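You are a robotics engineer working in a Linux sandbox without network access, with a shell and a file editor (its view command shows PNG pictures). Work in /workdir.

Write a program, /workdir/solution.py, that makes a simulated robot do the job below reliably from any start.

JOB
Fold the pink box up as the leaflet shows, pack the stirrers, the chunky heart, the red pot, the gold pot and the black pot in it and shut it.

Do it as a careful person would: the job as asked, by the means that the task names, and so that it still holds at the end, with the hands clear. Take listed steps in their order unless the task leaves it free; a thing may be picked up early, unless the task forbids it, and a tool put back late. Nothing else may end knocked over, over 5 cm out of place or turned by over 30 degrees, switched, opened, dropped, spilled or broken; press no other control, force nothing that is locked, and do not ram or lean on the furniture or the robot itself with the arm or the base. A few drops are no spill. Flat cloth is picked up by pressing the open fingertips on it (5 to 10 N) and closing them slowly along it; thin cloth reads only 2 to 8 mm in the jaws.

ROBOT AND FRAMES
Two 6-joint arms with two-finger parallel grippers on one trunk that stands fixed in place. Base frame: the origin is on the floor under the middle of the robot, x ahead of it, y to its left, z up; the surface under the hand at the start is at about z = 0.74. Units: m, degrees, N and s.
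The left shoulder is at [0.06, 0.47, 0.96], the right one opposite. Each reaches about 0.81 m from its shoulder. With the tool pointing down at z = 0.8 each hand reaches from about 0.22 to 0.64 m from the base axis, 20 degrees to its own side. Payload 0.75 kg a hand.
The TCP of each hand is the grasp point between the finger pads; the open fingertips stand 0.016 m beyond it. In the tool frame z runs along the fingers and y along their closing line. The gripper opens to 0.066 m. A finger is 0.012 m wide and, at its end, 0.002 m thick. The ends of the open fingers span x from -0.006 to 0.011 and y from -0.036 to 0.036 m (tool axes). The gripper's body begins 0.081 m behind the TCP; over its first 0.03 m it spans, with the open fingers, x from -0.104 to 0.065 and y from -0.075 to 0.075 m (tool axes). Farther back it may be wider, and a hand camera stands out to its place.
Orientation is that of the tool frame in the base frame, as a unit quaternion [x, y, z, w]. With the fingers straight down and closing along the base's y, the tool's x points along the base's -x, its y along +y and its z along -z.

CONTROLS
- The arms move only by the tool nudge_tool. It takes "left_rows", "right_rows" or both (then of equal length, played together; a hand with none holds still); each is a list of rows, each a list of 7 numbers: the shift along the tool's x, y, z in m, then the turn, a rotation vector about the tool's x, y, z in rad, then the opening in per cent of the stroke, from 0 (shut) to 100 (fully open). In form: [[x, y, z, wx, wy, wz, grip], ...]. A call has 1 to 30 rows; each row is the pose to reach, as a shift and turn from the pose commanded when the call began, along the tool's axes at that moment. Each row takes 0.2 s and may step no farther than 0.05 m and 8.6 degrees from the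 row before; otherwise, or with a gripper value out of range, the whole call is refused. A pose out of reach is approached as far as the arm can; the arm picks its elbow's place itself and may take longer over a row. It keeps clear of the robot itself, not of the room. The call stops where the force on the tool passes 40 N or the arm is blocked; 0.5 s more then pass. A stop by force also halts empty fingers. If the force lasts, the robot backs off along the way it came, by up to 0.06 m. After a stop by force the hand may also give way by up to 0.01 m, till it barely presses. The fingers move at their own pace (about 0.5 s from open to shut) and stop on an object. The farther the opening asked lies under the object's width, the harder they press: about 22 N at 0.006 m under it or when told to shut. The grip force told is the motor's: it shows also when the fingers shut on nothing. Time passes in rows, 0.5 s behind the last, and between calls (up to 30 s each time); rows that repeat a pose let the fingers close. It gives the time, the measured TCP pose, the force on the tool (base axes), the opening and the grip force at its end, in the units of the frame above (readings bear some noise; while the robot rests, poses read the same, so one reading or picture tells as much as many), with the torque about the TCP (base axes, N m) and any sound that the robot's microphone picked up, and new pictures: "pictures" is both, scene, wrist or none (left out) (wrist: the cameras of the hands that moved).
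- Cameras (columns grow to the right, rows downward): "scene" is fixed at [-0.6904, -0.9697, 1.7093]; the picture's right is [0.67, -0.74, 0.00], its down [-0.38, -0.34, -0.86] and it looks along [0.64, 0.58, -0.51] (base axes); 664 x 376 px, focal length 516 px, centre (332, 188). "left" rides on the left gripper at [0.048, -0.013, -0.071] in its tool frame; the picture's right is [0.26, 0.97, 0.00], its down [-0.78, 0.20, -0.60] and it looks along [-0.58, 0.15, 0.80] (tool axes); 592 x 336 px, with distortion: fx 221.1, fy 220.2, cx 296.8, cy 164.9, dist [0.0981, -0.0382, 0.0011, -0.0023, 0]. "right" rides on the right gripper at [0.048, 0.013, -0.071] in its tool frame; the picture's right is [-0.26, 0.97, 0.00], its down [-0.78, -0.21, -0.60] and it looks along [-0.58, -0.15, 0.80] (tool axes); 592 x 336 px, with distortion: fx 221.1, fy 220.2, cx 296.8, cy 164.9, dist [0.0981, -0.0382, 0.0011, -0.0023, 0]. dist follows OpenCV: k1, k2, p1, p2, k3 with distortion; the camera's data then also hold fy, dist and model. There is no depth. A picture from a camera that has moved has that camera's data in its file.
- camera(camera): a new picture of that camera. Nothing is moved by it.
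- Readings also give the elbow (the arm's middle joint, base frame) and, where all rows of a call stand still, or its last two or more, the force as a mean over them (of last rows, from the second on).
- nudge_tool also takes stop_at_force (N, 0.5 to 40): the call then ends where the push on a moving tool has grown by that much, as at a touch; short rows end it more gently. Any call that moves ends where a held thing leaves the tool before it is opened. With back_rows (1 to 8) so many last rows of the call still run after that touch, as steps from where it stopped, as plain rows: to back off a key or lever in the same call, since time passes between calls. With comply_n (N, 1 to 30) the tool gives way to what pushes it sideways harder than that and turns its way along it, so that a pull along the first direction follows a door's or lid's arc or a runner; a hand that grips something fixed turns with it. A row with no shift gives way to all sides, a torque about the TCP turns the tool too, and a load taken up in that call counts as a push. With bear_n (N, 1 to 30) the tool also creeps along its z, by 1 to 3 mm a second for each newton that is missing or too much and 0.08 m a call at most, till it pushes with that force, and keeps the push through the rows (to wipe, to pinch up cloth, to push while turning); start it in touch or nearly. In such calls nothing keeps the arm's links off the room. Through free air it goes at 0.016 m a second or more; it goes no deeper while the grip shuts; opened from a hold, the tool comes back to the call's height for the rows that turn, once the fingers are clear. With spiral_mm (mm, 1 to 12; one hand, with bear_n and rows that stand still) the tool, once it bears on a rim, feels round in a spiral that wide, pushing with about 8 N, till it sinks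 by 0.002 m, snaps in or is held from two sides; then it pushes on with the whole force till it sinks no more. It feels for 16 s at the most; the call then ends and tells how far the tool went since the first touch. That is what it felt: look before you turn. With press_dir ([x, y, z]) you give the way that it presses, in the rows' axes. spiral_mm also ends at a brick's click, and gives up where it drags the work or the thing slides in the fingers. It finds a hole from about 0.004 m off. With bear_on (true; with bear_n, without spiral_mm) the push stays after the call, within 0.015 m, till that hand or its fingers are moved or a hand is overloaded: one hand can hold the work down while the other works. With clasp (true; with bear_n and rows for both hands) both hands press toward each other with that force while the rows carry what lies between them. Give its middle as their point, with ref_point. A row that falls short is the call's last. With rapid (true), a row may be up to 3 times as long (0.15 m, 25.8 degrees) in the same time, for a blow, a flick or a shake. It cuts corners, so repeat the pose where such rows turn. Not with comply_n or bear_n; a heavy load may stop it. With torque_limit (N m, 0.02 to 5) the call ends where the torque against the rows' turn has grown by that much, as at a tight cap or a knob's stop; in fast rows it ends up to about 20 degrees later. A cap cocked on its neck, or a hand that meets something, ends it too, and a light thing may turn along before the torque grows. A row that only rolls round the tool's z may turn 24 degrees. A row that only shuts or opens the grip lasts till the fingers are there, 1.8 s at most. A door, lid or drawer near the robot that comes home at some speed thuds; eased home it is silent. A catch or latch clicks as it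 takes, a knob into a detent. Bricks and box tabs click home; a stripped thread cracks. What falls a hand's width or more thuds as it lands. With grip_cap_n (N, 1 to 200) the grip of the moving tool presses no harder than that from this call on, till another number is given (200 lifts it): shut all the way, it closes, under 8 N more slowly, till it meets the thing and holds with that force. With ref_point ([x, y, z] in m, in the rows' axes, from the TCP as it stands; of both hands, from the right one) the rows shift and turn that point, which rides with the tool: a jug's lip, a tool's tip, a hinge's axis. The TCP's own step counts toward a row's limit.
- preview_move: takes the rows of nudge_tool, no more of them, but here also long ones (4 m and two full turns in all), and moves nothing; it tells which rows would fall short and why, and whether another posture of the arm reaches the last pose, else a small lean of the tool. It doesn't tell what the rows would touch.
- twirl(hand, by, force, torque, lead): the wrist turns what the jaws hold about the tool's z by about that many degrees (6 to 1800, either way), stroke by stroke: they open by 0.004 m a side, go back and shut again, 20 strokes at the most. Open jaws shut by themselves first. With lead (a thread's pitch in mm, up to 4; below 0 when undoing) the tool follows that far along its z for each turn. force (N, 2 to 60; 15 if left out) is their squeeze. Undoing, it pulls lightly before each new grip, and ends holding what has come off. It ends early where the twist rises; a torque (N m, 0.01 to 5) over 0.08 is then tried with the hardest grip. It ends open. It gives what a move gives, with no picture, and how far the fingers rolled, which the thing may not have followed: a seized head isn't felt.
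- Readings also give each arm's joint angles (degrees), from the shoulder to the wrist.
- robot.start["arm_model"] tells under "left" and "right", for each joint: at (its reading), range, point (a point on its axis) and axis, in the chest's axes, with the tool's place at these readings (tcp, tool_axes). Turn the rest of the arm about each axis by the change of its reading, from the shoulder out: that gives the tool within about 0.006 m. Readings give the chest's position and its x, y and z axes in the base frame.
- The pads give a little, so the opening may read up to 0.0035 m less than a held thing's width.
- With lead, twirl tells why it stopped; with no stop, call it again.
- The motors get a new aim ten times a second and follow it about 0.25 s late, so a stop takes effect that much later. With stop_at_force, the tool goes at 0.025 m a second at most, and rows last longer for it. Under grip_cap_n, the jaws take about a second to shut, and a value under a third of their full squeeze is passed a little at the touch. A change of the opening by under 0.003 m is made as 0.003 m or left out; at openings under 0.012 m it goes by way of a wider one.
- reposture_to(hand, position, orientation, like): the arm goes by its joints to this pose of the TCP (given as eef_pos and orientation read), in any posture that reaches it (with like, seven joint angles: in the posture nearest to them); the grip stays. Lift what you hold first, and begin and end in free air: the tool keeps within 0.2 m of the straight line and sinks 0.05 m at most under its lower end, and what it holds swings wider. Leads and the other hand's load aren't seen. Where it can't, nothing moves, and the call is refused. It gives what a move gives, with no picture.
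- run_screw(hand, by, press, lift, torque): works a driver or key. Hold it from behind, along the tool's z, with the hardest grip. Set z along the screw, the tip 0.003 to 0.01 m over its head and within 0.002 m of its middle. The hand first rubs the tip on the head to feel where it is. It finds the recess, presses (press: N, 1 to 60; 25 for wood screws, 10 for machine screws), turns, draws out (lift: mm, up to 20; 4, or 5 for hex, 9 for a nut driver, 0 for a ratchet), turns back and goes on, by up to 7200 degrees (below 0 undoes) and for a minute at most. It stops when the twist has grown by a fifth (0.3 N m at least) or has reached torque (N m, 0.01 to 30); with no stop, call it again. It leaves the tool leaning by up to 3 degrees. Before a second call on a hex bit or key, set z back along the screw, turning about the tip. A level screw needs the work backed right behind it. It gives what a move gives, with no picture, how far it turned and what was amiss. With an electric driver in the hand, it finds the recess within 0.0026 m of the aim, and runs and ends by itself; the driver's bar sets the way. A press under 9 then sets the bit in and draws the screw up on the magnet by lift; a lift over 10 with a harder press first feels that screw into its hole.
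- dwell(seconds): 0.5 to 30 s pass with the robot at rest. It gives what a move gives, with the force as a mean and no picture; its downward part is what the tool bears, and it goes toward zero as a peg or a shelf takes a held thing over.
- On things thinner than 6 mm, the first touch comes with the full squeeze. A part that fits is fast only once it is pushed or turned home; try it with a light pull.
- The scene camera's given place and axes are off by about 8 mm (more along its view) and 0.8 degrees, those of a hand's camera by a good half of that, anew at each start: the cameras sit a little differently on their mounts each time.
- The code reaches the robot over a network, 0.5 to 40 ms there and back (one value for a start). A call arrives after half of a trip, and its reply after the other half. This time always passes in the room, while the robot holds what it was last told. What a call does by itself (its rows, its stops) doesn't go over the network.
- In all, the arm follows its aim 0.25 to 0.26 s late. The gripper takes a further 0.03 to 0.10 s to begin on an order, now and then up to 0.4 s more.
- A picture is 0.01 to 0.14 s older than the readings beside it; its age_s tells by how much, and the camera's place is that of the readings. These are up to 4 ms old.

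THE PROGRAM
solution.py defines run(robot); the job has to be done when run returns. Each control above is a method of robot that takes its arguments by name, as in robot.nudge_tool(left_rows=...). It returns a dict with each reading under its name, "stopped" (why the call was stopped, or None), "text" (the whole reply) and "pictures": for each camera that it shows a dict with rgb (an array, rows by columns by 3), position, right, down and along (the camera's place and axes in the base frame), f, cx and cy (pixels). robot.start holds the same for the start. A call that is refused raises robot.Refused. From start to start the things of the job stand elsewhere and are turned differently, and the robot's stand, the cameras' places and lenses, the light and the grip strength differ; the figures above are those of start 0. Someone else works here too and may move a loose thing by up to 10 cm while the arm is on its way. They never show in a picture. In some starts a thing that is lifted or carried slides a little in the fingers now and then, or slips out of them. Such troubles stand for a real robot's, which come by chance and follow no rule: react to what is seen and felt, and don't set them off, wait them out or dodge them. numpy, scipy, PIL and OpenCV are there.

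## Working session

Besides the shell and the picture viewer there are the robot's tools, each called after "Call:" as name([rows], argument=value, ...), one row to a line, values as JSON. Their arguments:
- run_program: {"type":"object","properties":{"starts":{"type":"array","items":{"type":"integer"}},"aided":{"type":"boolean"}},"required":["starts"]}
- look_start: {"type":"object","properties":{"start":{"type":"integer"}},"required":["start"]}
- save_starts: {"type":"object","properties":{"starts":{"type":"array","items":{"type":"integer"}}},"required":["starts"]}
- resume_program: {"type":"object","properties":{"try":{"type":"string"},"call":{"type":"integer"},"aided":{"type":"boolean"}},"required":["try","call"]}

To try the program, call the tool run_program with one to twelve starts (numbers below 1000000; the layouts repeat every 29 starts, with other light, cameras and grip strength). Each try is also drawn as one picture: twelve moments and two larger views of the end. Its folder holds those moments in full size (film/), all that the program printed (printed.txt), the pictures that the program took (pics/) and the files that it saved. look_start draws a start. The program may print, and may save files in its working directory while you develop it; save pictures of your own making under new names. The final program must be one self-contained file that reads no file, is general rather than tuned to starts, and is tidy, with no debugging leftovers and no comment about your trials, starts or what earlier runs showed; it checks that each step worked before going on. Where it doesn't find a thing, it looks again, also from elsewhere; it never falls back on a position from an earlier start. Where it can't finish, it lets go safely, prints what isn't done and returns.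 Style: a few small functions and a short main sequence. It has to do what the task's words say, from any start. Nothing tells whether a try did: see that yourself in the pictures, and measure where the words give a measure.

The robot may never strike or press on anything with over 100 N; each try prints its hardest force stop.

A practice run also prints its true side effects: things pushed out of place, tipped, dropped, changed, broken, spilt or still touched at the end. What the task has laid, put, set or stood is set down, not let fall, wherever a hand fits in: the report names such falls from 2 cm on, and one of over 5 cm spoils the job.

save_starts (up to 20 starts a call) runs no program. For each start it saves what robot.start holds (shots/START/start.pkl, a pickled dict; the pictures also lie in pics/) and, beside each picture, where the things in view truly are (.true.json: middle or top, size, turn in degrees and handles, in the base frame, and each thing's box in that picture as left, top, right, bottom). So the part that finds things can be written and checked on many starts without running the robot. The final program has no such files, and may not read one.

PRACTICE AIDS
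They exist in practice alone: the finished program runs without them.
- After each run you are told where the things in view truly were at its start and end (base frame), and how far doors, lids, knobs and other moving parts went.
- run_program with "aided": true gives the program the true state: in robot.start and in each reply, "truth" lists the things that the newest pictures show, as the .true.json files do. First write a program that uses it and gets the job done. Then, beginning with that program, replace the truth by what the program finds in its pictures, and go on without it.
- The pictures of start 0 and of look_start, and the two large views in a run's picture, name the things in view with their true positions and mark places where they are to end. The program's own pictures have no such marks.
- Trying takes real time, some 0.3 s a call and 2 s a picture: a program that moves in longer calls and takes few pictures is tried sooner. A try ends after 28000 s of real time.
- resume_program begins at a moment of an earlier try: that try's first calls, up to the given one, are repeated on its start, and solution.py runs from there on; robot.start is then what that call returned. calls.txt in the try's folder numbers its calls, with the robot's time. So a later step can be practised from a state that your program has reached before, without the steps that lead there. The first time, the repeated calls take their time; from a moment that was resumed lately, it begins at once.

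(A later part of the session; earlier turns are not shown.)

```bash
cd /workdir && sed -n 1,520p solution.py
```

```text
"""Folds the pink box, packs five things in it and shuts it.

Both arms are first calibrated on the flat blank. From then on a model of the box is fitted to the hand cameras'
pictures before and after each step, and a step that has not worked is done again.

The box's frame lies on the table under the middle of its base, with X toward its right side and Y toward its lid.
"""
from contextlib import suppress

import cv2
import numpy as np
from scipy import ndimage
from scipy.spatial import cKDTree
from scipy.spatial.transform import Rotation

TABLE = 0.74
X, Y, Z = np.eye(3)


class Trouble(Exception):
    """A step cannot be carried out."""


# ---------------------------------------------------------------------------------------------------------- geometry

def unit(v):
    return np.asarray(v, float) / np.linalg.norm(v)


def rotmat(v):
    return cv2.Rodrigues(np.asarray(v, float))[0]


def rotvec(R):
    return Rotation.from_matrix(R).as_rotvec()


def rx(angle):
    return rotmat(angle * X)


def ry(angle):
    return rotmat(angle * Y)


def rz(angle):
    return rotmat(angle * Z)


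def pose(R=np.eye(3), p=(0, 0, 0)):
    T = np.eye(4)
    T[:3, :3], T[:3, 3] = R, p
    return T


def inv(T):
    return pose(T[:3, :3].T, -T[:3, :3].T @ T[:3, 3])


def apply(T, pts):
    return np.asarray(pts, float) @ T[:3, :3].T + T[:3, 3]


def twist(x):
    return pose(rotmat(x[:3]), x[3:6])


def shifted(T, shift):
    return pose(T[:3, :3], T[:3, 3] + shift)


def raised(T, height):
    return shifted(T, height * Z)


def flat(x, y, yaw):
    """A place on the table."""
    return pose(rz(yaw), [x, y, TABLE])


def laid_flat(T):
    return flat(T[0, 3], T[1, 3], np.arctan2(T[1, 0], T[0, 0]))


def slid(T, x):
    """The place after a shift and a turn in its own plane."""
    return T @ pose(rz(x[2]), [x[0], x[1], 0])


def blend(A, B, t):
    return pose(A[:3, :3] @ rotmat(t * rotvec(A[:3, :3].T @ B[:3, :3])), A[:3, 3] + t * (B[:3, 3] - A[:3, 3]))


def apart(A, B):
    """The distance and the angle between two poses."""
    return np.linalg.norm(A[:3, 3] - B[:3, 3]), np.linalg.norm(rotvec(A[:3, :3].T @ B[:3, :3]))


def subdivide(ways, step, turn):
    """Marks (leg, fraction) that cut lists of poses into steps of at most the given length and turn."""
    marks = []
    for i, legs in enumerate(zip(*[zip(way, way[1:]) for way in ways])):
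        count = int(max(max(d / step, a / turn) for d, a in (apart(*leg) for leg in legs))) + 1
        marks += [(i, (k + 1) / count) for k in range(count)]
    return marks


def along_lines(lines, spacing):
    """Points spread over line segments, with the segments' directions."""
    pts, directions = [], []
    for a, b in lines:
        count = int(np.linalg.norm(b - a) / spacing) - 1
        pts += [a + (b - a) * (i + 1) / (count + 1) for i in range(count)]
        directions += [unit(b - a)] * count
    return np.array(pts), np.array(directions)


def solve(residuals, spread, scale, start, rounds=5):
    """Robust least squares with a normal prior of the given spread around zero."""
    x = np.array(start, float)
    for _ in range(rounds):
        r = residuals(x)
        J = np.column_stack([(residuals(x + 1e-3 * step) - r) * 1e3 for step in np.diag(spread)])
        z = x / spread
        for _ in range(6):
            w = 0.25 / (scale**2 + (r + J @ (z - x / spread))**2)
            z = np.linalg.solve(J.T @ (w[:, None] * J) + np.eye(len(x)), J.T @ (w * (J @ (x / spread) - r)))
        settled, x = np.abs(z - x / spread).max() < 0.02, z * spread
        if settled:
            break
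    return x


# -------------------------------------------------------------------------------------------------------- kinematics

SIGN = {"left": -1.0, "right": 1.0}
SHOULDER = {hand: np.array([0.06, -0.47 * sign, 0.96]) for hand, sign in SIGN.items()}
UPPER, UPPER_LEAN, FORE, HAND = np.hypot(0.0594, 0.3), np.arctan2(0.0594, 0.3), 0.3, 0.2
TOOL_AXES = np.array([[0, 0, 1.0], [0, 1, 0], [-1, 0, 0]])
LIMITS = np.radians([[-175, 175], [-104, 70], [2, 178], [-168, 168], [-105, 126], [-168, 168]])
COMPLIANCE = np.array([0.007, 0.0038, 0.0044, 0.025, 0.027, 0.05])
FRICTION = np.radians([0.27, 0.53, 0.46, 0.15, 0.15, 0.3])
STROKE = 0.066
TIP = np.array([0.004, 0.0, 0.016])


def fk(hand, q):
    s = SIGN[hand]
    R = rz(s * q[0])
    elbow = SHOULDER[hand] + R @ ry(q[1] + UPPER_LEAN)[:, 2] * UPPER
    R = R @ ry(q[1] + q[2] - np.pi / 2)
    wrist = elbow + R[:, 0] * FORE
    R = R @ rx(s * q[3]) @ ry(q[4]) @ rx(s * q[5])
    return pose(R @ TOOL_AXES, wrist + R[:, 0] * HAND)


def ik(hand, T):
    """The joint angles for a pose of the tool, or None where it is too far away."""
    s, wrist = SIGN[hand], T[:3, 3] - HAND * T[:3, 2] - SHOULDER[hand]
    d = np.linalg.norm(wrist)
    if d > UPPER + FORE - 1e-4:
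        return None
    yaw, line = np.arctan2(wrist[1], wrist[0]), np.arctan2(np.hypot(wrist[0], wrist[1]), wrist[2])
    upper = line - np.arccos((UPPER**2 + d * d - FORE**2) / (2 * UPPER * d)) - UPPER_LEAN
    fore = line + np.arccos((FORE**2 + d * d - UPPER**2) / (2 * FORE * d))
    M = (rz(yaw) @ ry(fore - np.pi / 2)).T @ T[:3, :3] @ TOOL_AXES.T
    roll, pitch, spin = np.arctan2(M[1, 0], -M[2, 0]), np.arccos(np.clip(M[0, 0], -1, 1)), np.arctan2(M[0, 1], M[0, 2])
    return np.array([s * yaw, upper, fore - upper, s * roll, pitch, s * spin])


def levers(q):
    """How far the upper arm, the forearm and the hand stand out from the vertical."""
    fore = np.sin(q[1] + q[2])
    return np.sin(q[1] + UPPER_LEAN), fore, fore * np.cos(q[4]) + np.cos(q[1] + q[2]) * np.sin(q[4]) * np.cos(q[3])


def droop(q):
    """How far the soft joints hang below their command."""
    upper, fore, hand = levers(q)
    wrist = fore * np.cos(q[3]) * np.cos(q[4]) + np.cos(q[1] + q[2]) * np.sin(q[4])
    return np.radians([0, 0.78 * upper + 0.62 * fore + 0.18 * hand, 0.69 * fore,
                       -0.7 * fore * np.sin(q[4]) * np.sin(q[3]), 0.33 * wrist, 0])


def give(hand, q, force):
    """How far the command has to lead the joints for the fingertips to push with a force."""
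    if not force.any():
        return 0.0
    tip = apply(fk(hand, q), TIP)
    return COMPLIANCE * [(apply(fk(hand, q + 1e-6 * e), TIP) - tip) @ force * 1e6 for e in np.eye(6)]


def true_joints(q, error):
    """Where the joints truly stand at a reading, given their offsets and the sag of the links."""
    upper, fore, hand = levers(q)
    return q + error[:6] + [0, error[6] * (0.5 * upper + 0.5 * fore - 0.8), error[7] * (fore - 0.9), 0, error[8] * hand, 0]


def camera_pose(pic):
    u, _, vt = np.linalg.svd(np.column_stack([pic["right"], pic["down"], pic["along"]]))
    return pose(u @ vt, pic["position"])


# -------------------------------------------------------------------------------------------------------- hand poses

def down(yaw, pitch=0.0, roll=0.0):
    """The hand pointing down and facing the azimuth `yaw`; `pitch` tilts its fingers that way."""
    return rz(np.radians(yaw)) @ ry(-np.radians(pitch)) @ rx(np.radians(roll)) @ np.diag([-1.0, 1, -1])


def slant(toward, degrees):
    """Down, leaning so that the tip goes toward a level direction."""
    a = np.radians(degrees)
    return np.sin(a) * unit([toward[0], toward[1], 0]) - np.cos(a) * Z


def hand_at(frame, tip, pointing, closing, offset=0.0):
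    """The tool's pose that puts a fingertip, `offset` along the closing line from the middle, on a point of a frame."""
    z = unit(pointing)
    y = unit(closing - z * np.dot(closing, z))
    R = np.column_stack([np.cross(y, z), y, z])
    return frame @ pose(R, np.asarray(tip, float) - R @ (TIP + offset * Y))


PARK = {"left": pose(down(-45), [0.3, 0.27, 0.98]), "right": pose(down(45), [0.3, -0.3, 1.0])}


# -------------------------------------------------------------------------------------------------------------- arms

class Arm:
    """One arm: its calibration, its last reading, the true pose that it aims at and the command that was sent for it.

    `error` holds six joint offsets, three sags and the six errors of the camera's mount; `balance` its colour gains."""

    def __init__(self, hand, start):
        self.hand, self.error, self.balance = hand, np.zeros(15), np.ones(3)
        self.grip, self.push = STROKE, np.zeros(3)
        self.note(start)
        self.reset()
        self.mount = inv(self.read) @ camera_pose(start["pictures"][hand])

    def note(self, reply):
        turn = Rotation.from_quat(reply[f"{self.hand}_orientation"]).as_matrix()
        self.read = pose(turn, reply[f"{self.hand}_eef_pos"])
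        self.q = np.radians(np.delete(reply[f"{self.hand}_joint angles"], 2))
        self.gap, self.squeeze = reply[f"{self.hand}_finger_gap"], reply[f"{self.hand}_gripper_force"]
        self.force = np.array(reply[f"{self.hand}_contact_force"])

    def reset(self):
        """Takes the last reading for the aim and for a guess at the command."""
        self.aim, self.aim_q, self.lead = self.tool(), self.q, np.zeros(6)
        self.command, self.in_step = self.read, False

    def correction(self, q, error):
        return fk(self.hand, true_joints(q, error)) @ inv(fk(self.hand, q))

    def tool(self):
        return self.correction(self.q, self.error) @ self.read

    def tip(self, frame, offset=0.0):
        return apply(inv(frame) @ self.tool(), TIP + offset * Y)

    def motors(self, T):
        """The readings at which the tool truly has a pose, or None."""
        q = ik(self.hand, T)
        return q if q is None else 2 * q - self.error[:6] - true_joints(q - self.error[:6], self.error)

    def reaches(self, T, margin=0.04, elbow=0.3):
        q = self.motors(T)
        if q is None:
            return False
        return bool(np.all((q > LIMITS[:, 0] + margin) & (q < LIMITS[:, 1] - margin)) and q[2] > elbow and q[4] > 0.12)

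    def at_ease(self, T):
        return self.reaches(T, elbow=0.52)

    def within_reach(self, T):
        """The pose, drawn back toward the shoulder till the arm reaches it with ease."""
        for _ in range(40):
            if self.at_ease(T):
                break
            T = shifted(T, 0.01 * unit((SHOULDER[self.hand] - T[:3, 3]) * [1, 1, 0]))
        return T

    def must_reach(self, path):
        if not all(self.reaches(T, 0.0) for T in path):
            raise Trouble(f"the {self.hand} arm does not reach {path[-1][:3, 3].round(3)}")

    def way_to(self, T):
        """Poses on the way to a pose, with the wrist rolling the way that its stop allows."""
        self.must_reach([T])
        roll = SIGN[self.hand] * (self.motors(T)[5] - self.aim_q[5])
        return [blend(self.aim @ pose(rz(roll)), T, t) @ pose(rz(roll * (t - 1))) for t in np.linspace(0, 1, 9)[1:]]

    def commands(self, path, push):
        """The commands for a path of true poses, leading each joint by its friction and its load."""
        commands, before = [], self.push
        self.push = before if push is None else np.array(push, float)
        for i, T in enumerate(path):
            q = self.motors(T)
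            self.lead = np.clip(self.lead + (q - self.aim_q) / np.radians(0.15), -1, 1)
            self.aim, self.aim_q = T, q
            force = before + (self.push - before) * (i + 1) / len(path)
            commands.append(fk(self.hand, q + self.lead * FRICTION - droop(q) + give(self.hand, q, force)))
        return commands

    def rows(self, plan):
        """The rows of one call for a list of (command, opening)."""
        steps = [(inv(self.command) @ T, np.clip(100 * gap / STROKE, 0, 100)) for T, gap in plan]
        self.command, self.grip = plan[-1]
        return [np.r_[step[:3, 3], rotvec(step[:3, :3]), opening].tolist() for step, opening in steps]


class Rig:
    """The robot with both arms."""

    def __init__(self, robot):
        self.robot, self.clicks, self.stopped = robot, 0, ""
        self.left, self.right = self.arms = [Arm(hand, robot.start) for hand in SIGN]
        self.regain(self.arms)

    def call(self, name, **args):
        reply = getattr(self.robot, name)(**args)
        self.clicks += str(reply.get("heard")).count("click")
        for arm in self.arms:
            if f"{arm.hand}_eef_pos" in reply:
                arm.note(reply)
        return reply

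    def look(self, arm):
        return View(self.call("camera", camera=arm.hand)["pictures"][arm.hand], arm)

    def hold(self, arm):
        """Commands the joints to stay where they are, which makes the command known; in a tight spot that is refused."""
        arm.reset()
        T = fk(arm.hand, arm.q - droop(arm.q))
        with suppress(self.robot.Refused):
            self.call("reposture_to", hand=arm.hand, position=T[:3, 3].tolist(),
                      orientation=Rotation.from_matrix(T[:3, :3]).as_quat().tolist(),
                      like=np.degrees(np.insert(arm.q, 2, 0)).tolist())
            arm.command, arm.in_step = T, True

    def regain(self, halted, others=()):
        """Sets the commands anew after a stop. The halted hands cease to push, the others push again."""
        for arm in self.arms:
            if arm in halted or arm in others:
                self.hold(arm)
        for arm in halted:
            arm.push = np.zeros(3)
        for arm in others:
            if arm.push.any():
                self.press(arm, arm.push)

    def wait(self, seconds):
        stopped = self.call("dwell", seconds=seconds)["stopped"]
        if stopped:
            self.regain([arm for arm in self.arms if arm.hand in stopped], self.arms)

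    def send(self, plans, **options):
        """Plays equally long lists of (command, opening), one for each arm; tells whether they ran to their end."""
        ways = {arm: [arm.command] + [T for T, _ in plan] for arm, plan in plans.items()}
        marks = subdivide(ways.values(), 0.048, 0.145)
        self.stopped = ""
        for first in range(0, len(marks), 30):
            rows = {f"{arm.hand}_rows": arm.rows([(blend(ways[arm][i], plan[i][0], t), plan[i][1])
                                                  for i, t in marks[first:first + 30]]) for arm, plan in plans.items()}
            reply = self.call("nudge_tool", **rows, **options)
            if reply["stopped"] or "out of reach" in reply["text"]:
                self.regain(plans, self.arms if reply["stopped"] else ())
                self.stopped = reply["stopped"] or ""
                return False
        return True

    def move(self, paths, gaps=None, pushes=None, speed=0.03, **options):
        """Leads arms through equally long lists of true poses, at most `speed` metres a row.

        An arm's opening is one value or one for each pose; its push grows evenly to the given force."""
        ways = {arm: [arm.aim, *path] for arm, path in paths.items()}
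        marks = subdivide(ways.values(), min(speed, 0.034), min(0.115, 8 * speed))
        paths, plans = {arm: [blend(way[i], way[i + 1], t) for i, t in marks] for arm, way in ways.items()}, {}
        for arm, path in paths.items():
            arm.must_reach(path)
        for arm, path in paths.items():
            gap = (gaps or {}).get(arm, arm.grip)
            openings = [arm.grip, *gap] if np.ndim(gap) else [gap] * len(ways[arm])
            openings = np.interp([i + t for i, t in marks], range(len(openings)), openings)
            plans[arm] = list(zip(arm.commands(path, (pushes or {}).get(arm)), openings))
        return self.send(plans, **options)

    def go(self, arm, *poses, gap=None, push=None, **options):
        return self.move({arm: poses}, None if gap is None else {arm: gap}, {arm: push}, **options)

    def insist(self, arm, *poses, rows=1, **options):
        """Goes through poses, or stays at one for some rows, also if card that slides in the fingers ends the call."""
        for _ in range(5):
            self.go(arm, *poses * rows, **options)
            if "left the tool" not in self.stopped:
                return

    def swing(self, arm, T, **options):
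        """Goes to a pose in free air."""
        if not arm.in_step:
            self.hold(arm)
        self.go(arm, *arm.way_to(T), **options)

    def press(self, arm, force):
        self.go(arm, arm.aim, arm.aim, push=force)

    def park(self, arm):
        """Takes a hand up and aside."""
        if apart(arm.aim, PARK[arm.hand])[0] > 0.05:
            if arm.aim[2, 3] < TABLE + 0.12:
                self.go(arm, arm.within_reach(raised(arm.aim, TABLE + 0.13 - arm.aim[2, 3])), push=0 * Z)
            self.swing(arm, PARK[arm.hand])


# --------------------------------------------------------------------------------------------------- the box's shape

CARD = 0.0026
SIDE = {1: "right", -1: "left"}
END = {1: "back", -1: "front"}


def mirrored(half):
    return half + [(-x, y) for x, y in half[::-1]]


def design():
    """Each panel's parent and its outline in the flat blank (mm), whose first and last corner lie on the crease."""
    inner = [(93.6, -144.4), (91.6, -193.8), (70, -193.8), (66, -196.7), (38, -196.7), (34, -193.8)]
    wing = [(92.4, 141.7), (111.2, 153), (124.4, 170.3), (135.2, 191.5), (135.2, 278), (92.4, 294.8)]
    wall = [(96.5, -83.2), (147.7, -83.2), (147.7, 83.2), (96.5, 83.2)]
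    ear = [(100, 83.2), (100, 142.7), (135.7, 142.7), (145.8, 122.8), (145.8, 83.2)]
    panels = {"base": (None, mirrored([(96.5, 86.5), (96.5, -86.5)])),
              "front wall": ("base", mirrored([(97.5, -86.5), (97.5, -137.5)])),
              "wall top": ("front wall", mirrored([(95.5, -137.5), (95.5, -144.4)])),
              "inner wall": ("wall top", mirrored(inner)),
              "back wall": ("base", mirrored([(96.3, 86.5), (96.3, 137.7)])),
              "lid": ("back wall", mirrored([(92.4, 137.7), (92.4, 300.5)])),
              "lid flap": ("lid", mirrored([(87.7, 300.5), (75.6, 344.1)]))}
    for s, side in SIDE.items():
        panels[f"{side} lid wing"] = ("lid", [(s * x, y) for x, y in wing])
        panels[f"{side} side"] = ("base", [(s * x, y) for x, y in wall])
        for t, end in END.items():
            panels[f"{side} {end} ear"] = (f"{side} side", [(s * x, t * y) for x, y in ear])
    return panels


class Panel:
    """A panel of the blank, with its crease and with points along its edges."""

    def __init__(self, parent, outline):
        self.parent, self.outline = parent, np.c_[outline, np.zeros(len(outline))] / 1000
        a, b, middle = self.outline[0], self.outline[-1], self.outline.mean(0)
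        self.pivot = (a + b) / 2 + Z * CARD / 2
        self.outward = unit(np.cross(Z, b - a))
        self.outward *= np.sign(self.outward @ (middle - a))
        self.width = ((self.outline - a) @ self.outward).max()
        self.points, self.along = along_lines(zip(self.outline, np.roll(self.outline, -1, 0)), 0.004)
        self.normals = np.cross(self.along, Z)
        self.normals *= np.sign(((self.points - middle) * self.normals).sum(1))[:, None]

    def fold(self, degrees):
        R = rotmat(np.radians(degrees) * np.cross(self.outward, Z))
        return pose(R, self.pivot - R @ self.pivot)


def cell_of(pts):
    """The row and column of points of the flat blank in its map."""
    return np.clip(pts[:, 1] * 2000 + 420, 0, 1139).astype(int), np.clip(pts[:, 0] * 2000 + 320, 0, 639).astype(int)


def blank_map():
    """The number of the panel in each cell of the flat blank, or -1."""
    labels = np.full((1140, 640), -1, np.int16)
    for i, panel in enumerate(PANELS.values()):
        cv2.fillPoly(labels, [np.column_stack(cell_of(panel.outline)[::-1]).astype(np.int32)], i)
    return labels


PANELS = {name: Panel(*entry) for name, entry in design().items()}
BLANK = blank_map()
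EDGE_OWNER = np.concatenate([[i] * len(panel.points) for i, panel in enumerate(PANELS.values())])
EDGE_POINTS = np.vstack([panel.points for panel in PANELS.values()])
EDGE_ALONG = np.vstack([panel.along for panel in PANELS.values()])
EDGE_NORMALS = np.vstack([panel.normals for panel in PANELS.values()])
EDGE_IS_CUT = BLANK[cell_of(EDGE_POINTS + 0.0015 * EDGE_NORMALS)] < 0


def tray(angles):
    """Where the base lies in the box's frame: on the table, or in the air if the box is "tipped" onto its lid."""
    return PANELS["base"].fold(angles["back wall"]) if angles.get("tipped") else np.eye(4)


def frames(angles):
    """Where each panel lies in the box's frame for the given angles of the creases."""
    found = {None: tray(angles)}
    for name, panel in PANELS.items():
        found[name] = found[panel.parent] @ panel.fold(angles[name]) if angles.get(name) else found[panel.parent]
    return np.array(list(found.values())[1:])


def turned(Ts, vectors):
    return np.einsum("nij,nj->ni", Ts[:, :3, :3], vectors)


def placed(Ts, pts):
    return turned(Ts, pts) + Ts[:, :3, 3]


def surface(angles, spacing):
    """Points spread over the panels, in the box's frame."""
    xs, ys = np.meshgrid(np.arange(-0.144, 0.15, spacing), np.arange(-0.19, 0.345, spacing))
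    pts = np.c_[xs.ravel(), ys.ravel(), np.full(xs.size, CARD / 2)]
    owner = BLANK[cell_of(pts)]
    return placed(frames(angles)[owner[owner >= 0]], pts[owner >= 0])


def first_hit(Ts, eye, targets):
    """How far along the rays from the eye, as a share of the way to each target, the box is met."""
```

View /workdir/runs/085_start141/film.png

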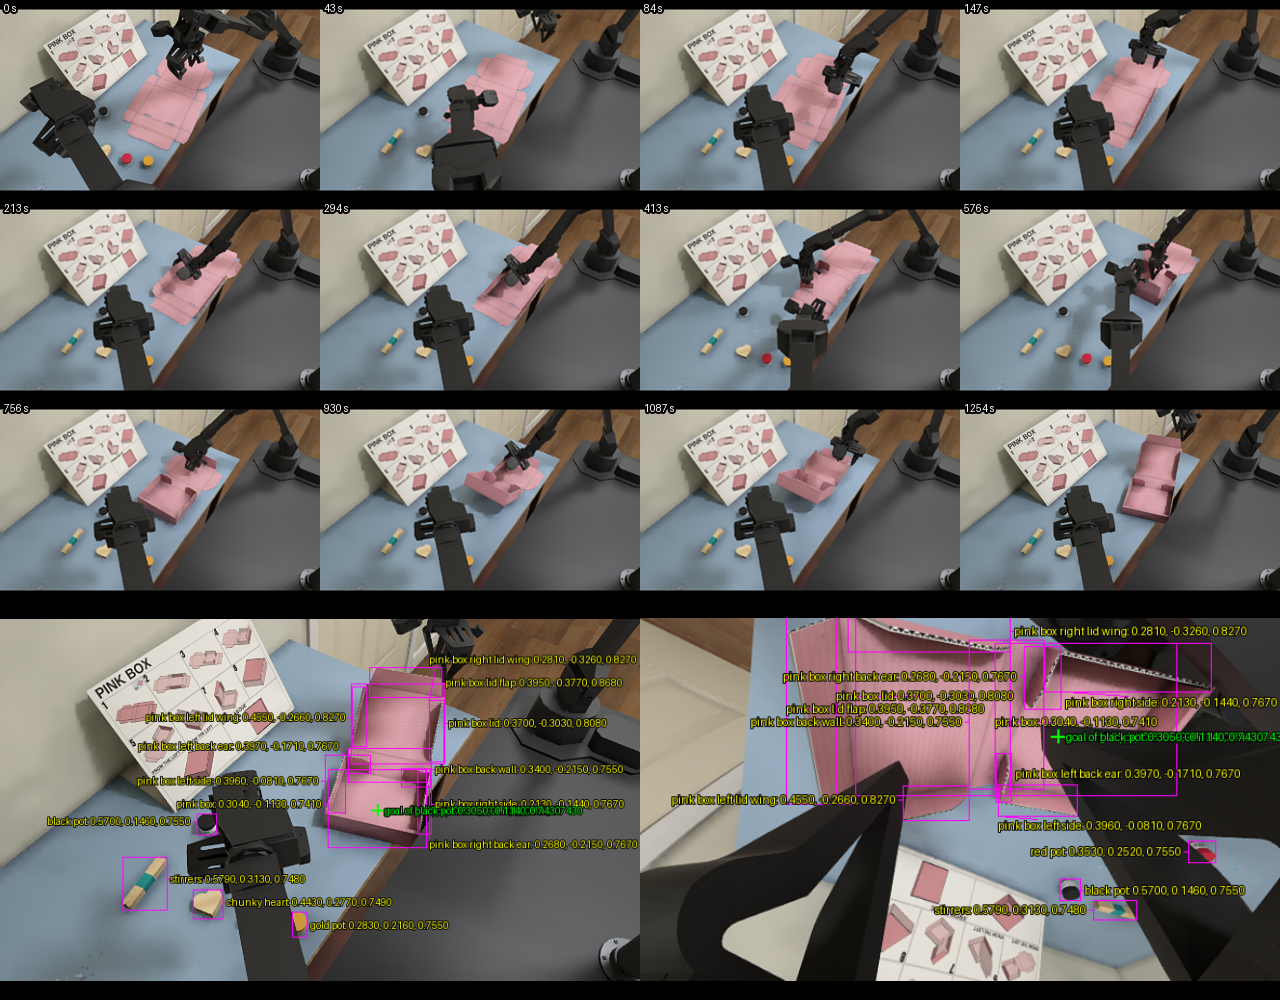

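```bash
cd /workdir && sed -n 520,1060p solution.py
```

```text
    """How far along the rays from the eye, as a share of the way to each target, the box is met."""
    nearest = np.full(len(targets), np.inf)
    for i, T in enumerate(Ts):
        start, rays = (eye - T[:3, 3]) @ T[:3, :3], (targets - eye) @ T[:3, :3]
        share = (np.clip(start[2], 0, CARD) - start[2]) / (rays[:, 2] + 1e-12)
        hit = (share > 0) & (BLANK[cell_of(start + share[:, None] * rays)] == i)
        nearest[hit] = np.minimum(nearest[hit], share[hit])
    return nearest


def visible_edges(Ts, eye, pixel):
    """The edge points at which the eye sees pink beside a cut face or the background; `pixel` is a pixel's angle.

    Gives their panels, their places in the blank, and the ways along them and from the pink side across them."""
    owner, upper = np.tile(EDGE_OWNER, 2), np.repeat([1.0, -1.0], len(EDGE_OWNER))[:, None]
    in_blank = np.tile(EDGE_POINTS, (2, 1)) + (upper > 0) * CARD * Z
    pts, face = placed(Ts[owner], in_blank), Ts[owner, :3, 2] * upper
    along, normal = (turned(Ts[owner], np.tile(vectors, (2, 1))) for vectors in (EDGE_ALONG, EDGE_NORMALS))
    sight = pts - eye
    reach, across = np.linalg.norm(sight, axis=1), np.cross(sight, along)
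    across /= np.linalg.norm(across, axis=1, keepdims=True) + 1e-12
    broad = CARD * np.abs((across * face).sum(1)) > pixel * reach
    on_cut = np.tile(EDGE_IS_CUT, 2) & ((sight * normal).sum(1) < 0) & broad
    across *= np.sign((across * np.where(on_cut[:, None], -face, normal)).sum(1))[:, None]
    pink, close, beyond = (first_hit(Ts, eye, pts + across * (k * pixel * reach)[:, None]) for k in (-3, 0.6, 4))
    outline = ((sight * face).sum(1) < 0) & np.isinf(close) & np.isinf(beyond)
    seen = np.isfinite(pink) & (outline | on_cut & (close > 1 - 0.004 / reach))
    return owner[seen], in_blank[seen], along[seen], across[seen]


# --------------------------------------------------------------------------------------- finding the box in pictures

FINGER = np.array([(-1, 0, 16), (9, 0, 16), (9, 2, 16), (-1, 2, 16), (18, 20, -24),
                   (-25, 0, -50), (26, 0, -50), (28, 36, -50), (-25, 36, -50)]) / 1000
CAMERA_SPREAD = np.array([0.008, 0.008, 0.008, 0.002, 0.002, 0.002])


def project(pic, pts):
    """The pixels of points given in the camera's frame."""
    z = np.maximum(pts[..., 2], 1e-4)
    x, y = pts[..., 0] / z, pts[..., 1] / z
    if "dist" in pic:
        k1, k2, p1, p2, k3 = pic["dist"]
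        r2 = np.minimum(x * x + y * y, 2.6)
        k = 1 + r2 * (k1 + r2 * (k2 + r2 * k3))
        x, y = x * k + 2 * p1 * x * y + p2 * (r2 + 2 * x * x), y * k + p1 * (r2 + 2 * y * y) + 2 * p2 * x * y
    return np.stack([pic["f"] * x + pic["cx"], pic.get("fy", pic["f"]) * y + pic["cy"]], -1)


def sample(image, xy):
    rows = np.clip(xy, -9, 9999).astype(np.float32).reshape(-1, xy.shape[-2], 2)
    return cv2.remap(image, rows, None, cv2.INTER_LINEAR, borderMode=cv2.BORDER_REPLICATE).reshape(xy.shape[:-1])


class View:
    """A picture with its pinkness, its brightness and the part of it that no finger hides."""

    def __init__(self, pic, arm=None):
        self.pic, self.arm, self.told = pic, arm, camera_pose(pic)
        self.rgb = (pic["rgb"] * (arm.balance if arm else 1)).astype(np.float32)
        r, g, b = np.moveaxis(self.rgb, 2, 0)
        self.pink, self.value = np.minimum(r - g, 1.5 * (r + b - 2 * g)), np.maximum(r, np.maximum(g, b))
        free = np.ones(r.shape, np.uint8)
        if arm is not None:
            self.q = arm.q
            for side in (1, -1):
                corners = (FINGER + Y * arm.gap / 2) * [1, side, 1]
                edges = np.vstack([np.linspace(a, b, 6) for a in corners for b in corners])
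                hull = cv2.convexHull(self.pixels(arm.mount @ twist(arm.error[9:]), edges).astype(np.int32))
                cv2.fillConvexPoly(free, hull, 0)
        self.free = cv2.erode(free, np.ones((7, 7), np.uint8), borderValue=0).astype(np.float32)

    def camera(self, error=None):
        """The camera's true pose, by the arm's calibration or by another one."""
        if self.arm is None:
            return self.told
        error = self.arm.error if error is None else error
        return self.arm.correction(self.q, error) @ self.told @ twist(error[9:])

    def pixels(self, T, pts):
        return project(self.pic, apply(inv(T), pts))

    def shows(self, T, pts):
        local = apply(inv(T), pts)
        ahead = (local[..., 2] > 0.03) & (np.hypot(local[..., 0], local[..., 1]) < 1.5 * local[..., 2])
        return ahead & (sample(self.free, project(self.pic, local)) > 0.5)


def cross_lines(view, T, pts, along, across, reach):
    """Lines of pixels across projected edges, their directions and the offsets of their samples."""
    uv = view.pixels(T, pts)
    tangent = view.pixels(T, pts + along * 1e-3) - uv
    normal = tangent[:, ::-1] * [-1, 1] / (np.linalg.norm(tangent, axis=1, keepdims=True) + 1e-9)
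    normal *= np.sign(((view.pixels(T, pts + across * 1e-3) - uv) * normal).sum(1))[:, None]
    steps = np.arange(-reach - 4, reach + 4.01, 0.5)
    return uv[:, None] + steps[:, None] * normal[:, None], normal, steps


def peaks(strength, weight, xy):
    """The peak on each line that weighs most, to a fraction of a pixel, and whether there is one."""
    score = weight * ((strength >= np.roll(strength, 1, 1)) & (strength > np.roll(strength, -1, 1)))
    i, k = score.argmax(1).clip(1, strength.shape[1] - 2), np.arange(len(xy))
    a, b, c = strength[k, i - 1], strength[k, i], strength[k, i + 1]
    shift = np.clip(0.5 * (a - c) / np.minimum(a - 2 * b + c, -1e-6), -1, 1)
    return xy[k, i] + shift[:, None] * (xy[k, i + 1] - xy[k, i]), score[k, i] > 0


class Match:
    """The box's edges as they are found within `reach` pixels of where a camera at T in its frame expects them."""

    def __init__(self, view, T, angles, reach):
        Ts = frames(angles)
        owner, in_blank, along, across = visible_edges(Ts, T[:3, 3], 1 / view.pic["f"])
        pts = placed(Ts[owner], in_blank)
        distinct = np.unique(np.c_[view.pixels(T, pts) // 3, in_blank[:, 2]], axis=0, return_index=True)[1]
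        used = np.intersect1d(distinct, np.flatnonzero(view.shows(T, pts)))
        used = used if len(used) else [0]
        xy, self.normal, steps = cross_lines(view, T, pts[used], along[used], across[used], reach)
        pink, value = sample(view.pink, xy), sample(view.value, xy)
        fall, within = -ndimage.gaussian_filter1d(pink, 1.6, axis=1, order=1), np.roll(pink, 4, 1)
        allowed = (within > 0.15 * (np.roll(value, 4, 1) + 20)) & (fall > 0.045 * within)
        allowed &= (sample(view.free, xy) > 0.5) & (np.abs(steps) <= reach)
        weight = allowed * np.minimum(fall / np.maximum(within, 1), 0.12) / (1 + (steps / reach)**2)
        self.found, exists = peaks(fall, weight, xy)
        self.view, self.owner, self.pts = view, owner[used], in_blank[used]
        self.expected = np.sum((value.max(1) >= 70) | (pink.max(1) >= 12))
        self.keep(exists)

    def keep(self, chosen):
        self.owner, self.pts = self.owner[chosen], self.pts[chosen]
        self.found, self.normal = self.found[chosen], self.normal[chosen]

    def misfit(self, T, angles):
        return ((self.view.pixels(T, placed(frames(angles)[self.owner], self.pts)) - self.found) * self.normal).sum(1)


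class Fit:
    """The box's place and creases that suit a picture best, sought from a guess in which some creases are loose.

    `frame` is the place as the arm that looked has to take it, with the errors of its calibration, and `share` the
    part of the expected edges that was found."""

    def __init__(self, view, place, angles, loose=(), reaches=(14, 8, 4, 2.5), slack=1.0):
        names = [name for name in PANELS if name in loose or angles.get(name)]
        spread = np.r_[0.01, 0.01, 0.06, CAMERA_SPREAD * slack, [15 if name in loose else 2 for name in names]]
        camera, x = view.camera(), np.zeros(len(spread))

        def state(x):
            creases = {name: angles.get(name, 0) + change for name, change in zip(names, x[9:])}
            return inv(slid(place, x)) @ camera @ twist(x[3:9]), {**angles, **creases}

        def residuals(x):
            T, creases = state(x)
            return np.r_[self.match.misfit(T, creases), np.repeat([min(creases[name] + 1, 0) for name in names], 8)]

        for reach in reaches:
            self.match = Match(view, *state(x), reach)
            x = solve(residuals, spread, reach / 5, x, 2)
        T, self.angles = state(x)
        self.match.keep(np.abs(self.match.misfit(T, self.angles)) < 1.0)
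        self.place, self.frame = slid(place, x), camera @ inv(T)
        found, expected = len(self.match.owner), self.match.expected
        self.share, self.score = found / (expected + 20), 2 * found - expected - 2 * np.sum((x / spread)**2)


def search(view, near, angles, span):
    """How well, and where within `span` of a guess, the box covers the most pink and the least of other colours."""
    is_pink = view.pink > 0.12 * (view.value + 20)
    evidence = view.free * (is_pink - 2.0 * (~is_pink & (view.value > 70))).astype(np.float32)
    evidence = cv2.GaussianBlur(evidence, (0, 0), 2)
    pts, camera = surface(angles, 0.017).astype(np.float32), inv(view.camera())
    for step, turn, count in ((0.016, 0.1, int(span / 0.016)), (0.004, 0.02, 5)):
        shifts, options = step * np.mgrid[-count:count + 1, -count:count + 1, 0:1].reshape(3, -1).T, []
        for yaw in turn * np.arange(-8, 9):
            T = slid(near, [0, 0, yaw])
            local = (apply(camera @ T, pts) + (shifts @ camera[:3, :3].T)[:, None]).astype(np.float32)
            ahead = local[..., 2] > 0.6 * np.hypot(local[..., 0], local[..., 1])
            scores = (sample(evidence, project(view.pic, local)) * ahead).mean(1)
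            options.append((scores.max(), shifted(T, shifts[scores.argmax()])))
        score, near = best(options)
    return score, near


def best(options):
    """The option with the highest score, which is its first entry."""
    return max(options, key=lambda option: option[0])


# --------------------------------------------------------------------------------- calibrating the arms on the blank

FINGER_LINES = np.array([[(-0.8, 32.9, 16), (8.9, 32.9, 15.9)], [(-14.6, 36.5, -24), (-0.8, 32.9, 16)],
                         [(8.9, 35.1, 16), (17.2, 51.5, -24)]]) / 1000
FINGER_POINTS, FINGER_ALONG = along_lines([*FINGER_LINES, *(FINGER_LINES * [1, -1, 1])], 0.0018)
PINK = np.array([1.36, 1.0, 1.0])
ARM_SPREAD = np.r_[np.radians([1, 1, 1, 3, 3, 3, 1, 0.7, 0.5, 0.4, 0.4, 0.4]), [0.004] * 3]
# the hand, a spot on the blank, the hand's yaw, pitch and roll, and the camera's distance
SIGHTS = [("right", (0, 0), 0, -8, 0, 0.32), ("right", (0, 0.2), -25, -12, 0, 0.25),
          ("right", (0.02, 0.14), 90, 10, 0, 0.25), ("right", (0.02, -0.02), 120, 15, 15, 0.22),
          ("right", (0, -0.08), 70, 0, -15, 0.2), ("left", (0, -0.1), -75, 0, 0, 0.3),
          ("left", (0, -0.1), -20, 0, -15, 0.25), ("left", (0, -0.13), -80, 0, 0, 0.18),
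          ("left", (0, 0), -80, 30, 0, 0.27), ("left", (0.02, -0.12), -135, 5, 15, 0.24),
          ("right", (0.06, 0.1), 40, 25, 0, 0.2)]


class Fingers:
    """The edges of the dark, open fingers in a hand's picture, which tell how its camera sits."""

    def __init__(self, view):
        self.view, self.offset = view, np.zeros(6)
        outward = FINGER_POINTS - np.array([0.004, 0.039, -0.014]) * np.where(FINGER_POINTS[:, 1:2] > 0, 1, [1, -1, 1])
        for reach in (26, 16, 8, 4, 3):
            T = view.arm.mount @ twist(self.offset)
            xy, normal, steps = cross_lines(view, T, FINGER_POINTS, FINGER_ALONG, outward, reach)
            value = sample(view.value, xy)
            rise = ndimage.gaussian_filter1d(value, 2, axis=1, order=1)
            found, exists = peaks(rise, rise * (rise > 4) * (np.roll(value, 7, 1) < 75) * (np.abs(steps) <= reach), xy)
            self.pts, self.found, self.normal = FINGER_POINTS[exists], found[exists], normal[exists]
            self.offset = solve(self.misfit, ARM_SPREAD[9:], reach / 10, self.offset)
        self.count = np.sum(np.abs(self.misfit(self.offset)) < 0.5)

    def misfit(self, offset):
        return ((self.view.pixels(self.view.arm.mount @ twist(offset), self.pts) - self.found) * self.normal).sum(1)


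def adjust(rig, place, matches, fingers):
    """Fits both arms' errors and the blank's place to all matches; gives the place and the worst picture's misfit."""
    def misfits(x):
        errors = {rig.left: x[:15], rig.right: x[15:30]}
        return ([match.misfit(inv(slid(place, x[30:])) @ match.view.camera(errors[match.view.arm]), {}) for match in matches]
                + [2 * seen.misfit(errors[arm][9:]) for arm, seen in fingers.items()])

    x = np.r_[rig.left.error, rig.right.error, np.zeros(3)]
    for scale in (5, 0.7):
        x = solve(lambda x: np.concatenate(misfits(x)), np.r_[ARM_SPREAD, ARM_SPREAD, 0.1, 0.1, 0.3], scale, x)
    for arm, error in zip(rig.arms, (x[:15], x[15:30])):
        arm.error, arm.aim = error, fk(arm.hand, true_joints(arm.aim_q, error))
    return slid(place, x[30:]), max(np.median(np.abs(misfit)) for misfit in misfits(x)[:len(matches)])


def viewpoint(arm, target, yaw, pitch, roll, distance):
    """The pose from which a hand's camera sees a point just before its fingertips."""
    R = down(yaw, pitch, roll)
    return arm.within_reach(pose(R, target - R @ (unit([-0.36, 0, 0.93]) * distance + arm.mount[:3, 3])))


def balance_colours(view):
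    """Sets the camera's gains so that the card, if it fills much of the picture, has its usual pink."""
    card = (view.pink > 0.07 * (view.value + 20)) & (view.value > 90)
    if card.mean() > 0.08:
        colour = np.median(view.pic["rgb"][card], axis=0)
        view.arm.balance = PINK * colour[1] / colour
    return View(view.pic, view.arm)


def sight_blank(rig, place, fingers):
    """Looks at the blank from many sides; gives its place if all pictures agree."""
    matches, worst = [], np.inf
    for hand, spot, *how in SIGHTS:
        arm, other = rig.arms if hand == "left" else rig.arms[::-1]
        T = viewpoint(arm, apply(place, [*spot, 0]), *how)
        if not arm.reaches(T):
            continue
        rig.park(other)
        rig.swing(arm, T, gap=STROKE)
        view = balance_colours(rig.look(arm))
        fingers[arm] = max(fingers[arm], Fingers(view), key=lambda seen: seen.count)
        fit = Fit(view, place, {}, slack=3)
        if fit.share < 0.6:
            fit = Fit(view, search(view, place, {}, 0.1)[1], {}, reaches=(24, 14, 8, 4, 2.5), slack=5)
        if fit.share > 0.6:
            matches.append(fit.match)
            place, worst = adjust(rig, place, matches, fingers)
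    enough = all(sum(match.view.arm is arm for match in matches) >= 3 for arm in rig.arms)
    return place if enough and worst < 2 else None


def calibrate(rig):
    """Finds the blank in the room in front of the robot and, with it, the errors of both arms; gives its place."""
    pictures = rig.robot.start["pictures"]
    fingers = {arm: Fingers(View(pictures[arm.hand], arm)) for arm in rig.arms}
    for arm in rig.arms:
        arm.error[9:] = fingers[arm].offset
    views = [View(pictures["scene"]), View(pictures["right"], rig.right)]
    for _ in range(3):
        _, guess = best([search(view, flat(0.38, -0.08, np.pi), {}, 0.24) for view in views])
        place = sight_blank(rig, guess, fingers)
        if place is not None:
            return place
        for arm in rig.arms:
            arm.error[:9] = 0
            rig.park(arm)
        views = [View(rig.call("camera", camera="scene")["pictures"]["scene"]), rig.look(rig.right)]
    raise Trouble("the blank is not found")


# ------------------------------------------------------------------------------------------ keeping track of the box

class Box:
    """What is known of the box: its place on the table and the angles of its creases."""

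    def __init__(self, rig, place):
        self.rig, self.place, self.angles = rig, place, {}

    def fits(self, view, place, guesses):
        return [Fit(view, place, {**self.angles, **guess}, guess) for guess in guesses or [{}]]

    def look(self, arm, hand, *guesses):
        """Finds the box from a pose of the hand in its frame, with guesses for the creases that may have moved.

        Gives the box's frame for this arm. Where the box is not where it was, it is sought, also from higher up."""
        for height in (0, 0, 0.1, 0, 0.18, 0):
            self.rig.swing(arm, arm.within_reach(raised(self.place @ hand, height)), gap=STROKE)
            view = self.rig.look(arm)
            fit = max(self.fits(view, self.place, guesses), key=lambda fit: fit.score)
            if fit.share < 0.65:
                _, elsewhere = search(view, self.place, self.angles, 0.16)
                fit = max(fit, *self.fits(view, elsewhere, guesses), key=lambda fit: fit.score)
            if fit.share > 0.58:
                moved = apart(fit.place, self.place)[0]
                self.place, self.angles = fit.place, fit.angles
                if moved < 0.025 and not height:
                    return fit.frame
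        raise Trouble("the box is not found")


def either(name, angles):
    return [{name: angle} for angle in angles]


def above(x, y, height, closing=X, lean=0):
    """A pose in the box's frame from which a hand looks at it."""
    return hand_at(np.eye(4), [x, y, height], slant(Y, lean), closing)


CREASE_VIEWS = {"right side": above(0.04, 0.15, 0.12), "left side": above(-0.04, 0.15, 0.12),
                "right lid wing": above(0.05, 0.29, 0.12), "left lid wing": above(-0.03, 0.29, 0.12),
                "lid flap": above(0.08, 0.28, 0.12), "wall top": above(0.09, -0.08, 0.14, -Y)}
TRAY_VIEW = above(0.05, 0.1, 0.15)
FRONT_VIEW = above(0.08, -0.14, 0.15, -Y, 25)
LID_VIEW = above(0.05, 0.27, 0.24, X, -5)
FLAP_VIEW = above(0.11, -0.15, 0.1, -Y, 45)


# ---------------------------------------------------------------------------------------------------- creasing flaps

# spots on each crease at which the right hand may stand astride it
STANCES = {"right side": [(0.0965, 0), (0.0965, 0.04), (0.0965, 0.07)], "left side": [(-0.0965, 0.04), (-0.0965, 0.07)],
           "right lid wing": [(0.0924, 0.22)], "left lid wing": [(-0.0924, 0.24)],
           "lid flap": [(0, 0.3005)], "wall top": [(0, -0.1444)]}


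class Straddle:
    """The right hand astride a flap: one finger stands on the panel beside the crease, the other beyond the flap's edge."""

    def __init__(self, rig, frame, name):
        outward = PANELS[name].outward
        self.rig, self.arm, self.side = rig, rig.right, np.sign(outward @ (Y - X))
        self.width = 0.0494 if name == "wall top" else PANELS[name].width
        self.floor, self.inside, self.press = CARD, 0.009, 0
        stances = [frame @ pose(rz(np.arctan2(-outward[1], -outward[0])), [*spot, 0]) for spot in STANCES[name]]
        self.ease, self.frame = best([(self.room(T) - 0.06 * i, T) for i, T in enumerate(stances)])

    def at(self, lean, gap, height=0.0, further=0.0):
        """The hand with its standing finger `inside` the crease, or a little further."""
        tip = [self.inside + further, 0, self.floor + height + 0.002 * np.sin(np.radians(max(lean, 0)))]
        return hand_at(self.frame, tip, slant(X, -lean), self.side * X, self.side * gap / 2)

    def room(self, stance):
        """How well, up to 1, a stance keeps the arm from being stretched and the hand from the robot's stand."""
        self.frame = stance
        poses = self.at(0, STROKE, 0.075), self.at(-2.5, STROKE), self.at(44, 0.045)
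        elbow = min(self.arm.motors(T)[2] if self.arm.reaches(T) else -9 for T in poses)
        return min(1, (elbow - 0.35) / 0.35, (poses[0][0, 3] - 0.255) / 0.02)

    def most_lean(self):
        return next((lean for lean in range(44, 12, -4) if self.arm.reaches(self.at(lean, 0.02, further=0.004))), 12)

    def push(self):
        """The push of the standing finger, eased where the reading nears the robot's limit or has passed it."""
        self.press *= 0.8 if np.linalg.norm(self.arm.force) > 31 or "its limit" in self.rig.stopped else 1
        return -self.press * Z

    def seat(self, rest, press, inside):
        """Stands one finger on the panel and closes the other on the flap's edge; gives how far that stands out."""
        rig, arm, lean = self.rig, self.arm, -2.5 if rest < 4 else -1.0
        span = self.width * np.cos(np.radians(rest))
        self.press, self.inside = press, min(inside, max(STROKE - span - 0.008, (STROKE - span) * 0.55))
        wide = min(STROKE, span + self.inside + 0.01)
        rig.swing(arm, self.at(lean, wide, 0.075), gap=wide)
        rig.go(arm, self.at(lean, wide, 0.012))
        rig.go(arm, self.at(lean, wide), speed=0.006, push=-5 * Z)
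        self.floor = arm.tip(self.frame, self.side * wide / 2)[2]
        rig.go(arm, *[self.at(lean, wide)] * 2, push=-press * Z)
        gaps = np.linspace(wide, span + self.inside - 0.002, 4)[1:]
        rig.go(arm, *[self.at(lean, gap) for gap in gaps], gap=gaps, grip_cap_n=10)
        return span

    def stroke(self, rest, top):
        """Rolls the hand about the standing finger, so that the other one lifts the flap's edge by friction."""
        rig, arm = self.rig, self.arm
        span = self.seat(rest, 25, 0.009)
        rig.go(arm, arm.aim, gap=span - 0.006)
        for lean in np.arange(12, min(top, self.most_lean()) + 1, 8):
            rig.go(arm, self.at(lean, arm.gap, further=0.002), gap=arm.gap - 0.008, speed=0.006, push=self.push(),
                   grip_cap_n=11 - 0.13 * lean)
            if arm.squeeze < 1:
                break
        if arm.squeeze > 0.5:
            rig.wait(7)
        self.leave(lean, arm.gap + 0.018)

    def opening(self, angle, lean):
        """The gap at which the outer finger holds the flap at an angle, by its face or by its tip."""
        angle, lean = np.radians([angle, lean])
        rise, tilt = CARD / 2 + 0.002 * np.sin(lean), angle - lean
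        face = self.width * np.cos(tilt) + CARD / 2 * np.sin(tilt) + self.inside * np.cos(lean) - rise * np.sin(lean)
        if angle <= np.pi / 2:
            return face
        return max(face, (CARD / 2 + self.inside * np.sin(angle) + rise * np.cos(angle)) / np.sin(tilt))

    def turn_over(self, rest, top):
        """Closes on a flap that is well up and rolls it over, then holds it till the crease has set."""
        self.seat(rest, 20, 0.04)
        top = min(top, 70 + 2600 * self.inside)
        upright = min(90, top - 10)
        angles = np.r_[np.linspace(rest, upright, 4)[1:], np.linspace(upright, top, 7)[1:]]
        leans = np.interp(angles, [min(70, rest), 130], [-1, min(40, self.most_lean())])
        gaps = np.array([self.opening(*state) for state in zip(angles, leans)])
        for part in np.split(np.arange(9), [3, 5, 7]):
            self.rig.insist(self.arm, *[self.at(leans[i], gaps[i]) for i in part], gap=gaps[part] - 0.0015, speed=0.005,
                            push=self.push(), grip_cap_n=14)
        self.rig.wait(9)
        self.leave(leans[-1], self.opening(0.55 * top, 10) + 0.008)

    def leave(self, lean, gap):
        rig, arm, gap = self.rig, self.arm, min(STROKE, gap)
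        rig.go(arm, *[self.at(lean, arm.gap)] * 2, gap=arm.gap, push=-8 * Z)
        rig.go(arm, self.at(0.3 * lean, gap, 0.002), gap=[gap], speed=0.008, push=0 * Z)
        rig.go(arm, self.at(0, gap, 0.08))


def crease(rig, box, name, goal, top):
    """Bends a flap, as far as `top` degrees, until it springs back to no less than the goal."""
    rest = box.angles.get(name, 0)
    for slack in np.arange(-5, 6).clip(0):
        frame = box.look(rig.right, CREASE_VIEWS[name], *either(name, np.arange(rest, max(0.7 * top, rest + 1), 15)))
        rest = box.angles[name]
        if rest >= goal - slack:
            return
        if rest > 33:
            Straddle(rig, frame, name).turn_over(rest, top)
        else:
            Straddle(rig, frame, name).stroke(max(rest, 0), min(top, 44))
    raise Trouble(f"the {name} does not stay folded")


def slide_box(rig, box, x, y, tipped=False):
    """Slides the box, squared up, to a place by one of its raised side walls; gives its frame there.

    With its back wall up the box rests either on its base or, `tipped`, on its lid."""
    arm, goal = rig.right, flat(x, y, np.pi)
    s = max(SIDE, key=lambda s: (box.angles.get(f"{SIDE[s]} side", 0) > 55, s * (box.place[0, 3] - 0.355)))
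    wall, grip = f"{SIDE[s]} side", hand_at(np.eye(4), [s * 0.0965, 0.03, 0.026], -Z, X)
    for _ in range(4):
        back = box.angles.get("back wall")
        frame = box.look(arm, CREASE_VIEWS[wall], *[{"tipped": state, "back wall": back} for state in (0, 1) if back])
        distance, turn = apart(box.place, goal)
        if distance < 0.008 and turn < 0.06 and box.angles.get("tipped", 0) == tipped:
            return frame
        before = tray(box.angles)
        astride = frame @ before @ shifted(grip, s * X * max(0.051 * np.cos(np.radians(box.angles[wall])) - 0.018, 0))
        rig.swing(arm, raised(astride, 0.07), gap=0.054)
        rig.go(arm, astride)
        rig.go(arm, frame @ before @ grip, gap=0, grip_cap_n=200)
        box.angles["tipped"] = tipped
        after = tray(box.angles)
        way = [blend(frame, goal @ inv(box.place) @ frame, t) @ blend(before, after, t) for t in (0.2, 0.4, 0.6, 0.8, 1, 1)]
        rig.go(arm, *[T @ grip for T in way], speed=0.015)
        box.place = laid_flat(arm.aim @ inv(after @ grip))
        rig.go(arm, arm.aim, gap=0.045)
        rig.go(arm, raised(arm.aim, 0.07))
    raise Trouble("the box does not slide to its place")


def pin(rig, arm, frame, spot, toward, lean, force):
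    """Holds the box down with the fingertips."""
    def at(height):
        return hand_at(frame, [*spot, height], slant(toward, lean), -Y)

    rig.swing(arm, at(0.1), gap=0)
    rig.go(arm, at(0.015))
    rig.go(arm, at(CARD), speed=0.006, push=-5 * Z)
    rig.go(arm, *[at(arm.tip(frame)[2])] * 2, push=-force * Z)


def unpin(rig, arm):
    rig.go(arm, raised(arm.aim, 0.003), push=0 * Z)
    rig.go(arm, raised(arm.aim @ pose(p=-0.06 * Z), 0.045))


# ---------------------------------------------------------------------------------------------------------- the tray

def raise_sides(rig, box):
    """Creases the side wall that is easier to get at, and the other one after sliding the box to a good place."""
    first = max(SIDE, key=lambda s: Straddle(rig, box.place, f"{SIDE[s]} side").ease)
    goals, tops, places = {1: 72, -1: 81}, {1: 127, -1: 142}, {1: 0.394, -1: 0.345}
    crease(rig, box, f"{SIDE[first]} side", 62, tops[first])
    for s in (-first, first):
        if box.angles.get(f"{SIDE[s]} side", 0) < goals[s]:
            slide_box(rig, box, places[s], -0.2)
            crease(rig, box, f"{SIDE[s]} side", goals[s], tops[s])
    slide_box(rig, box, 0.36, -0.2)


def swing_ear(rig, frame, s, t, leaning, rest, top=148):
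    """Pinches an ear from above, sets its leaning wall upright and swings it about its crease."""
    def at(angle, side, wall=88.0, height=0.028):
        root = [s * (0.0965 + 0.04 * np.cos(np.radians(wall))), t * 0.0832, 0]
        return hand_at(frame @ pose(rz(s * t * np.radians(angle)), root), [0, t * 0.034, height], -Z, side * X)

    arm = rig.right
    side = min((1, -1), key=lambda side: abs(arm.motors(arm.within_reach(at((rest + top) / 2, side)))[5]))
    rig.swing(arm, at(rest, side, leaning, 0.09), gap=0.034)
    rig.go(arm, at(rest, side, leaning))
    rig.go(arm, at(rest, side), gap=0, grip_cap_n=200)
    rig.go(arm, *[at(angle, side) for angle in np.linspace(rest, top, 13)], speed=0.012)
    rig.wait(8)
    rig.go(arm, *[at(angle, side) for angle in np.linspace(top, 0.6 * top, 5)[1:]])
    rig.go(arm, at(0.6 * top, side, leaning), gap=0.02)
    rig.go(arm, raised(arm.aim, 0.07))


def fold_ear(rig, box, frame, s, t):
    """Folds one ear in till it stays; gives the box's frame as last seen."""
    name = f"{SIDE[s]} {END[t]} ear"
    for _ in range(3):
        swing_ear(rig, frame, s, t, box.angles[f"{SIDE[s]} side"], box.angles.get(name, 0))
        box.angles[name] = 86
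        frame = box.look(rig.right, TRAY_VIEW, *either(name, (0, 30, 60, 86)))
        if box.angles[name] > 76:
            return frame
```

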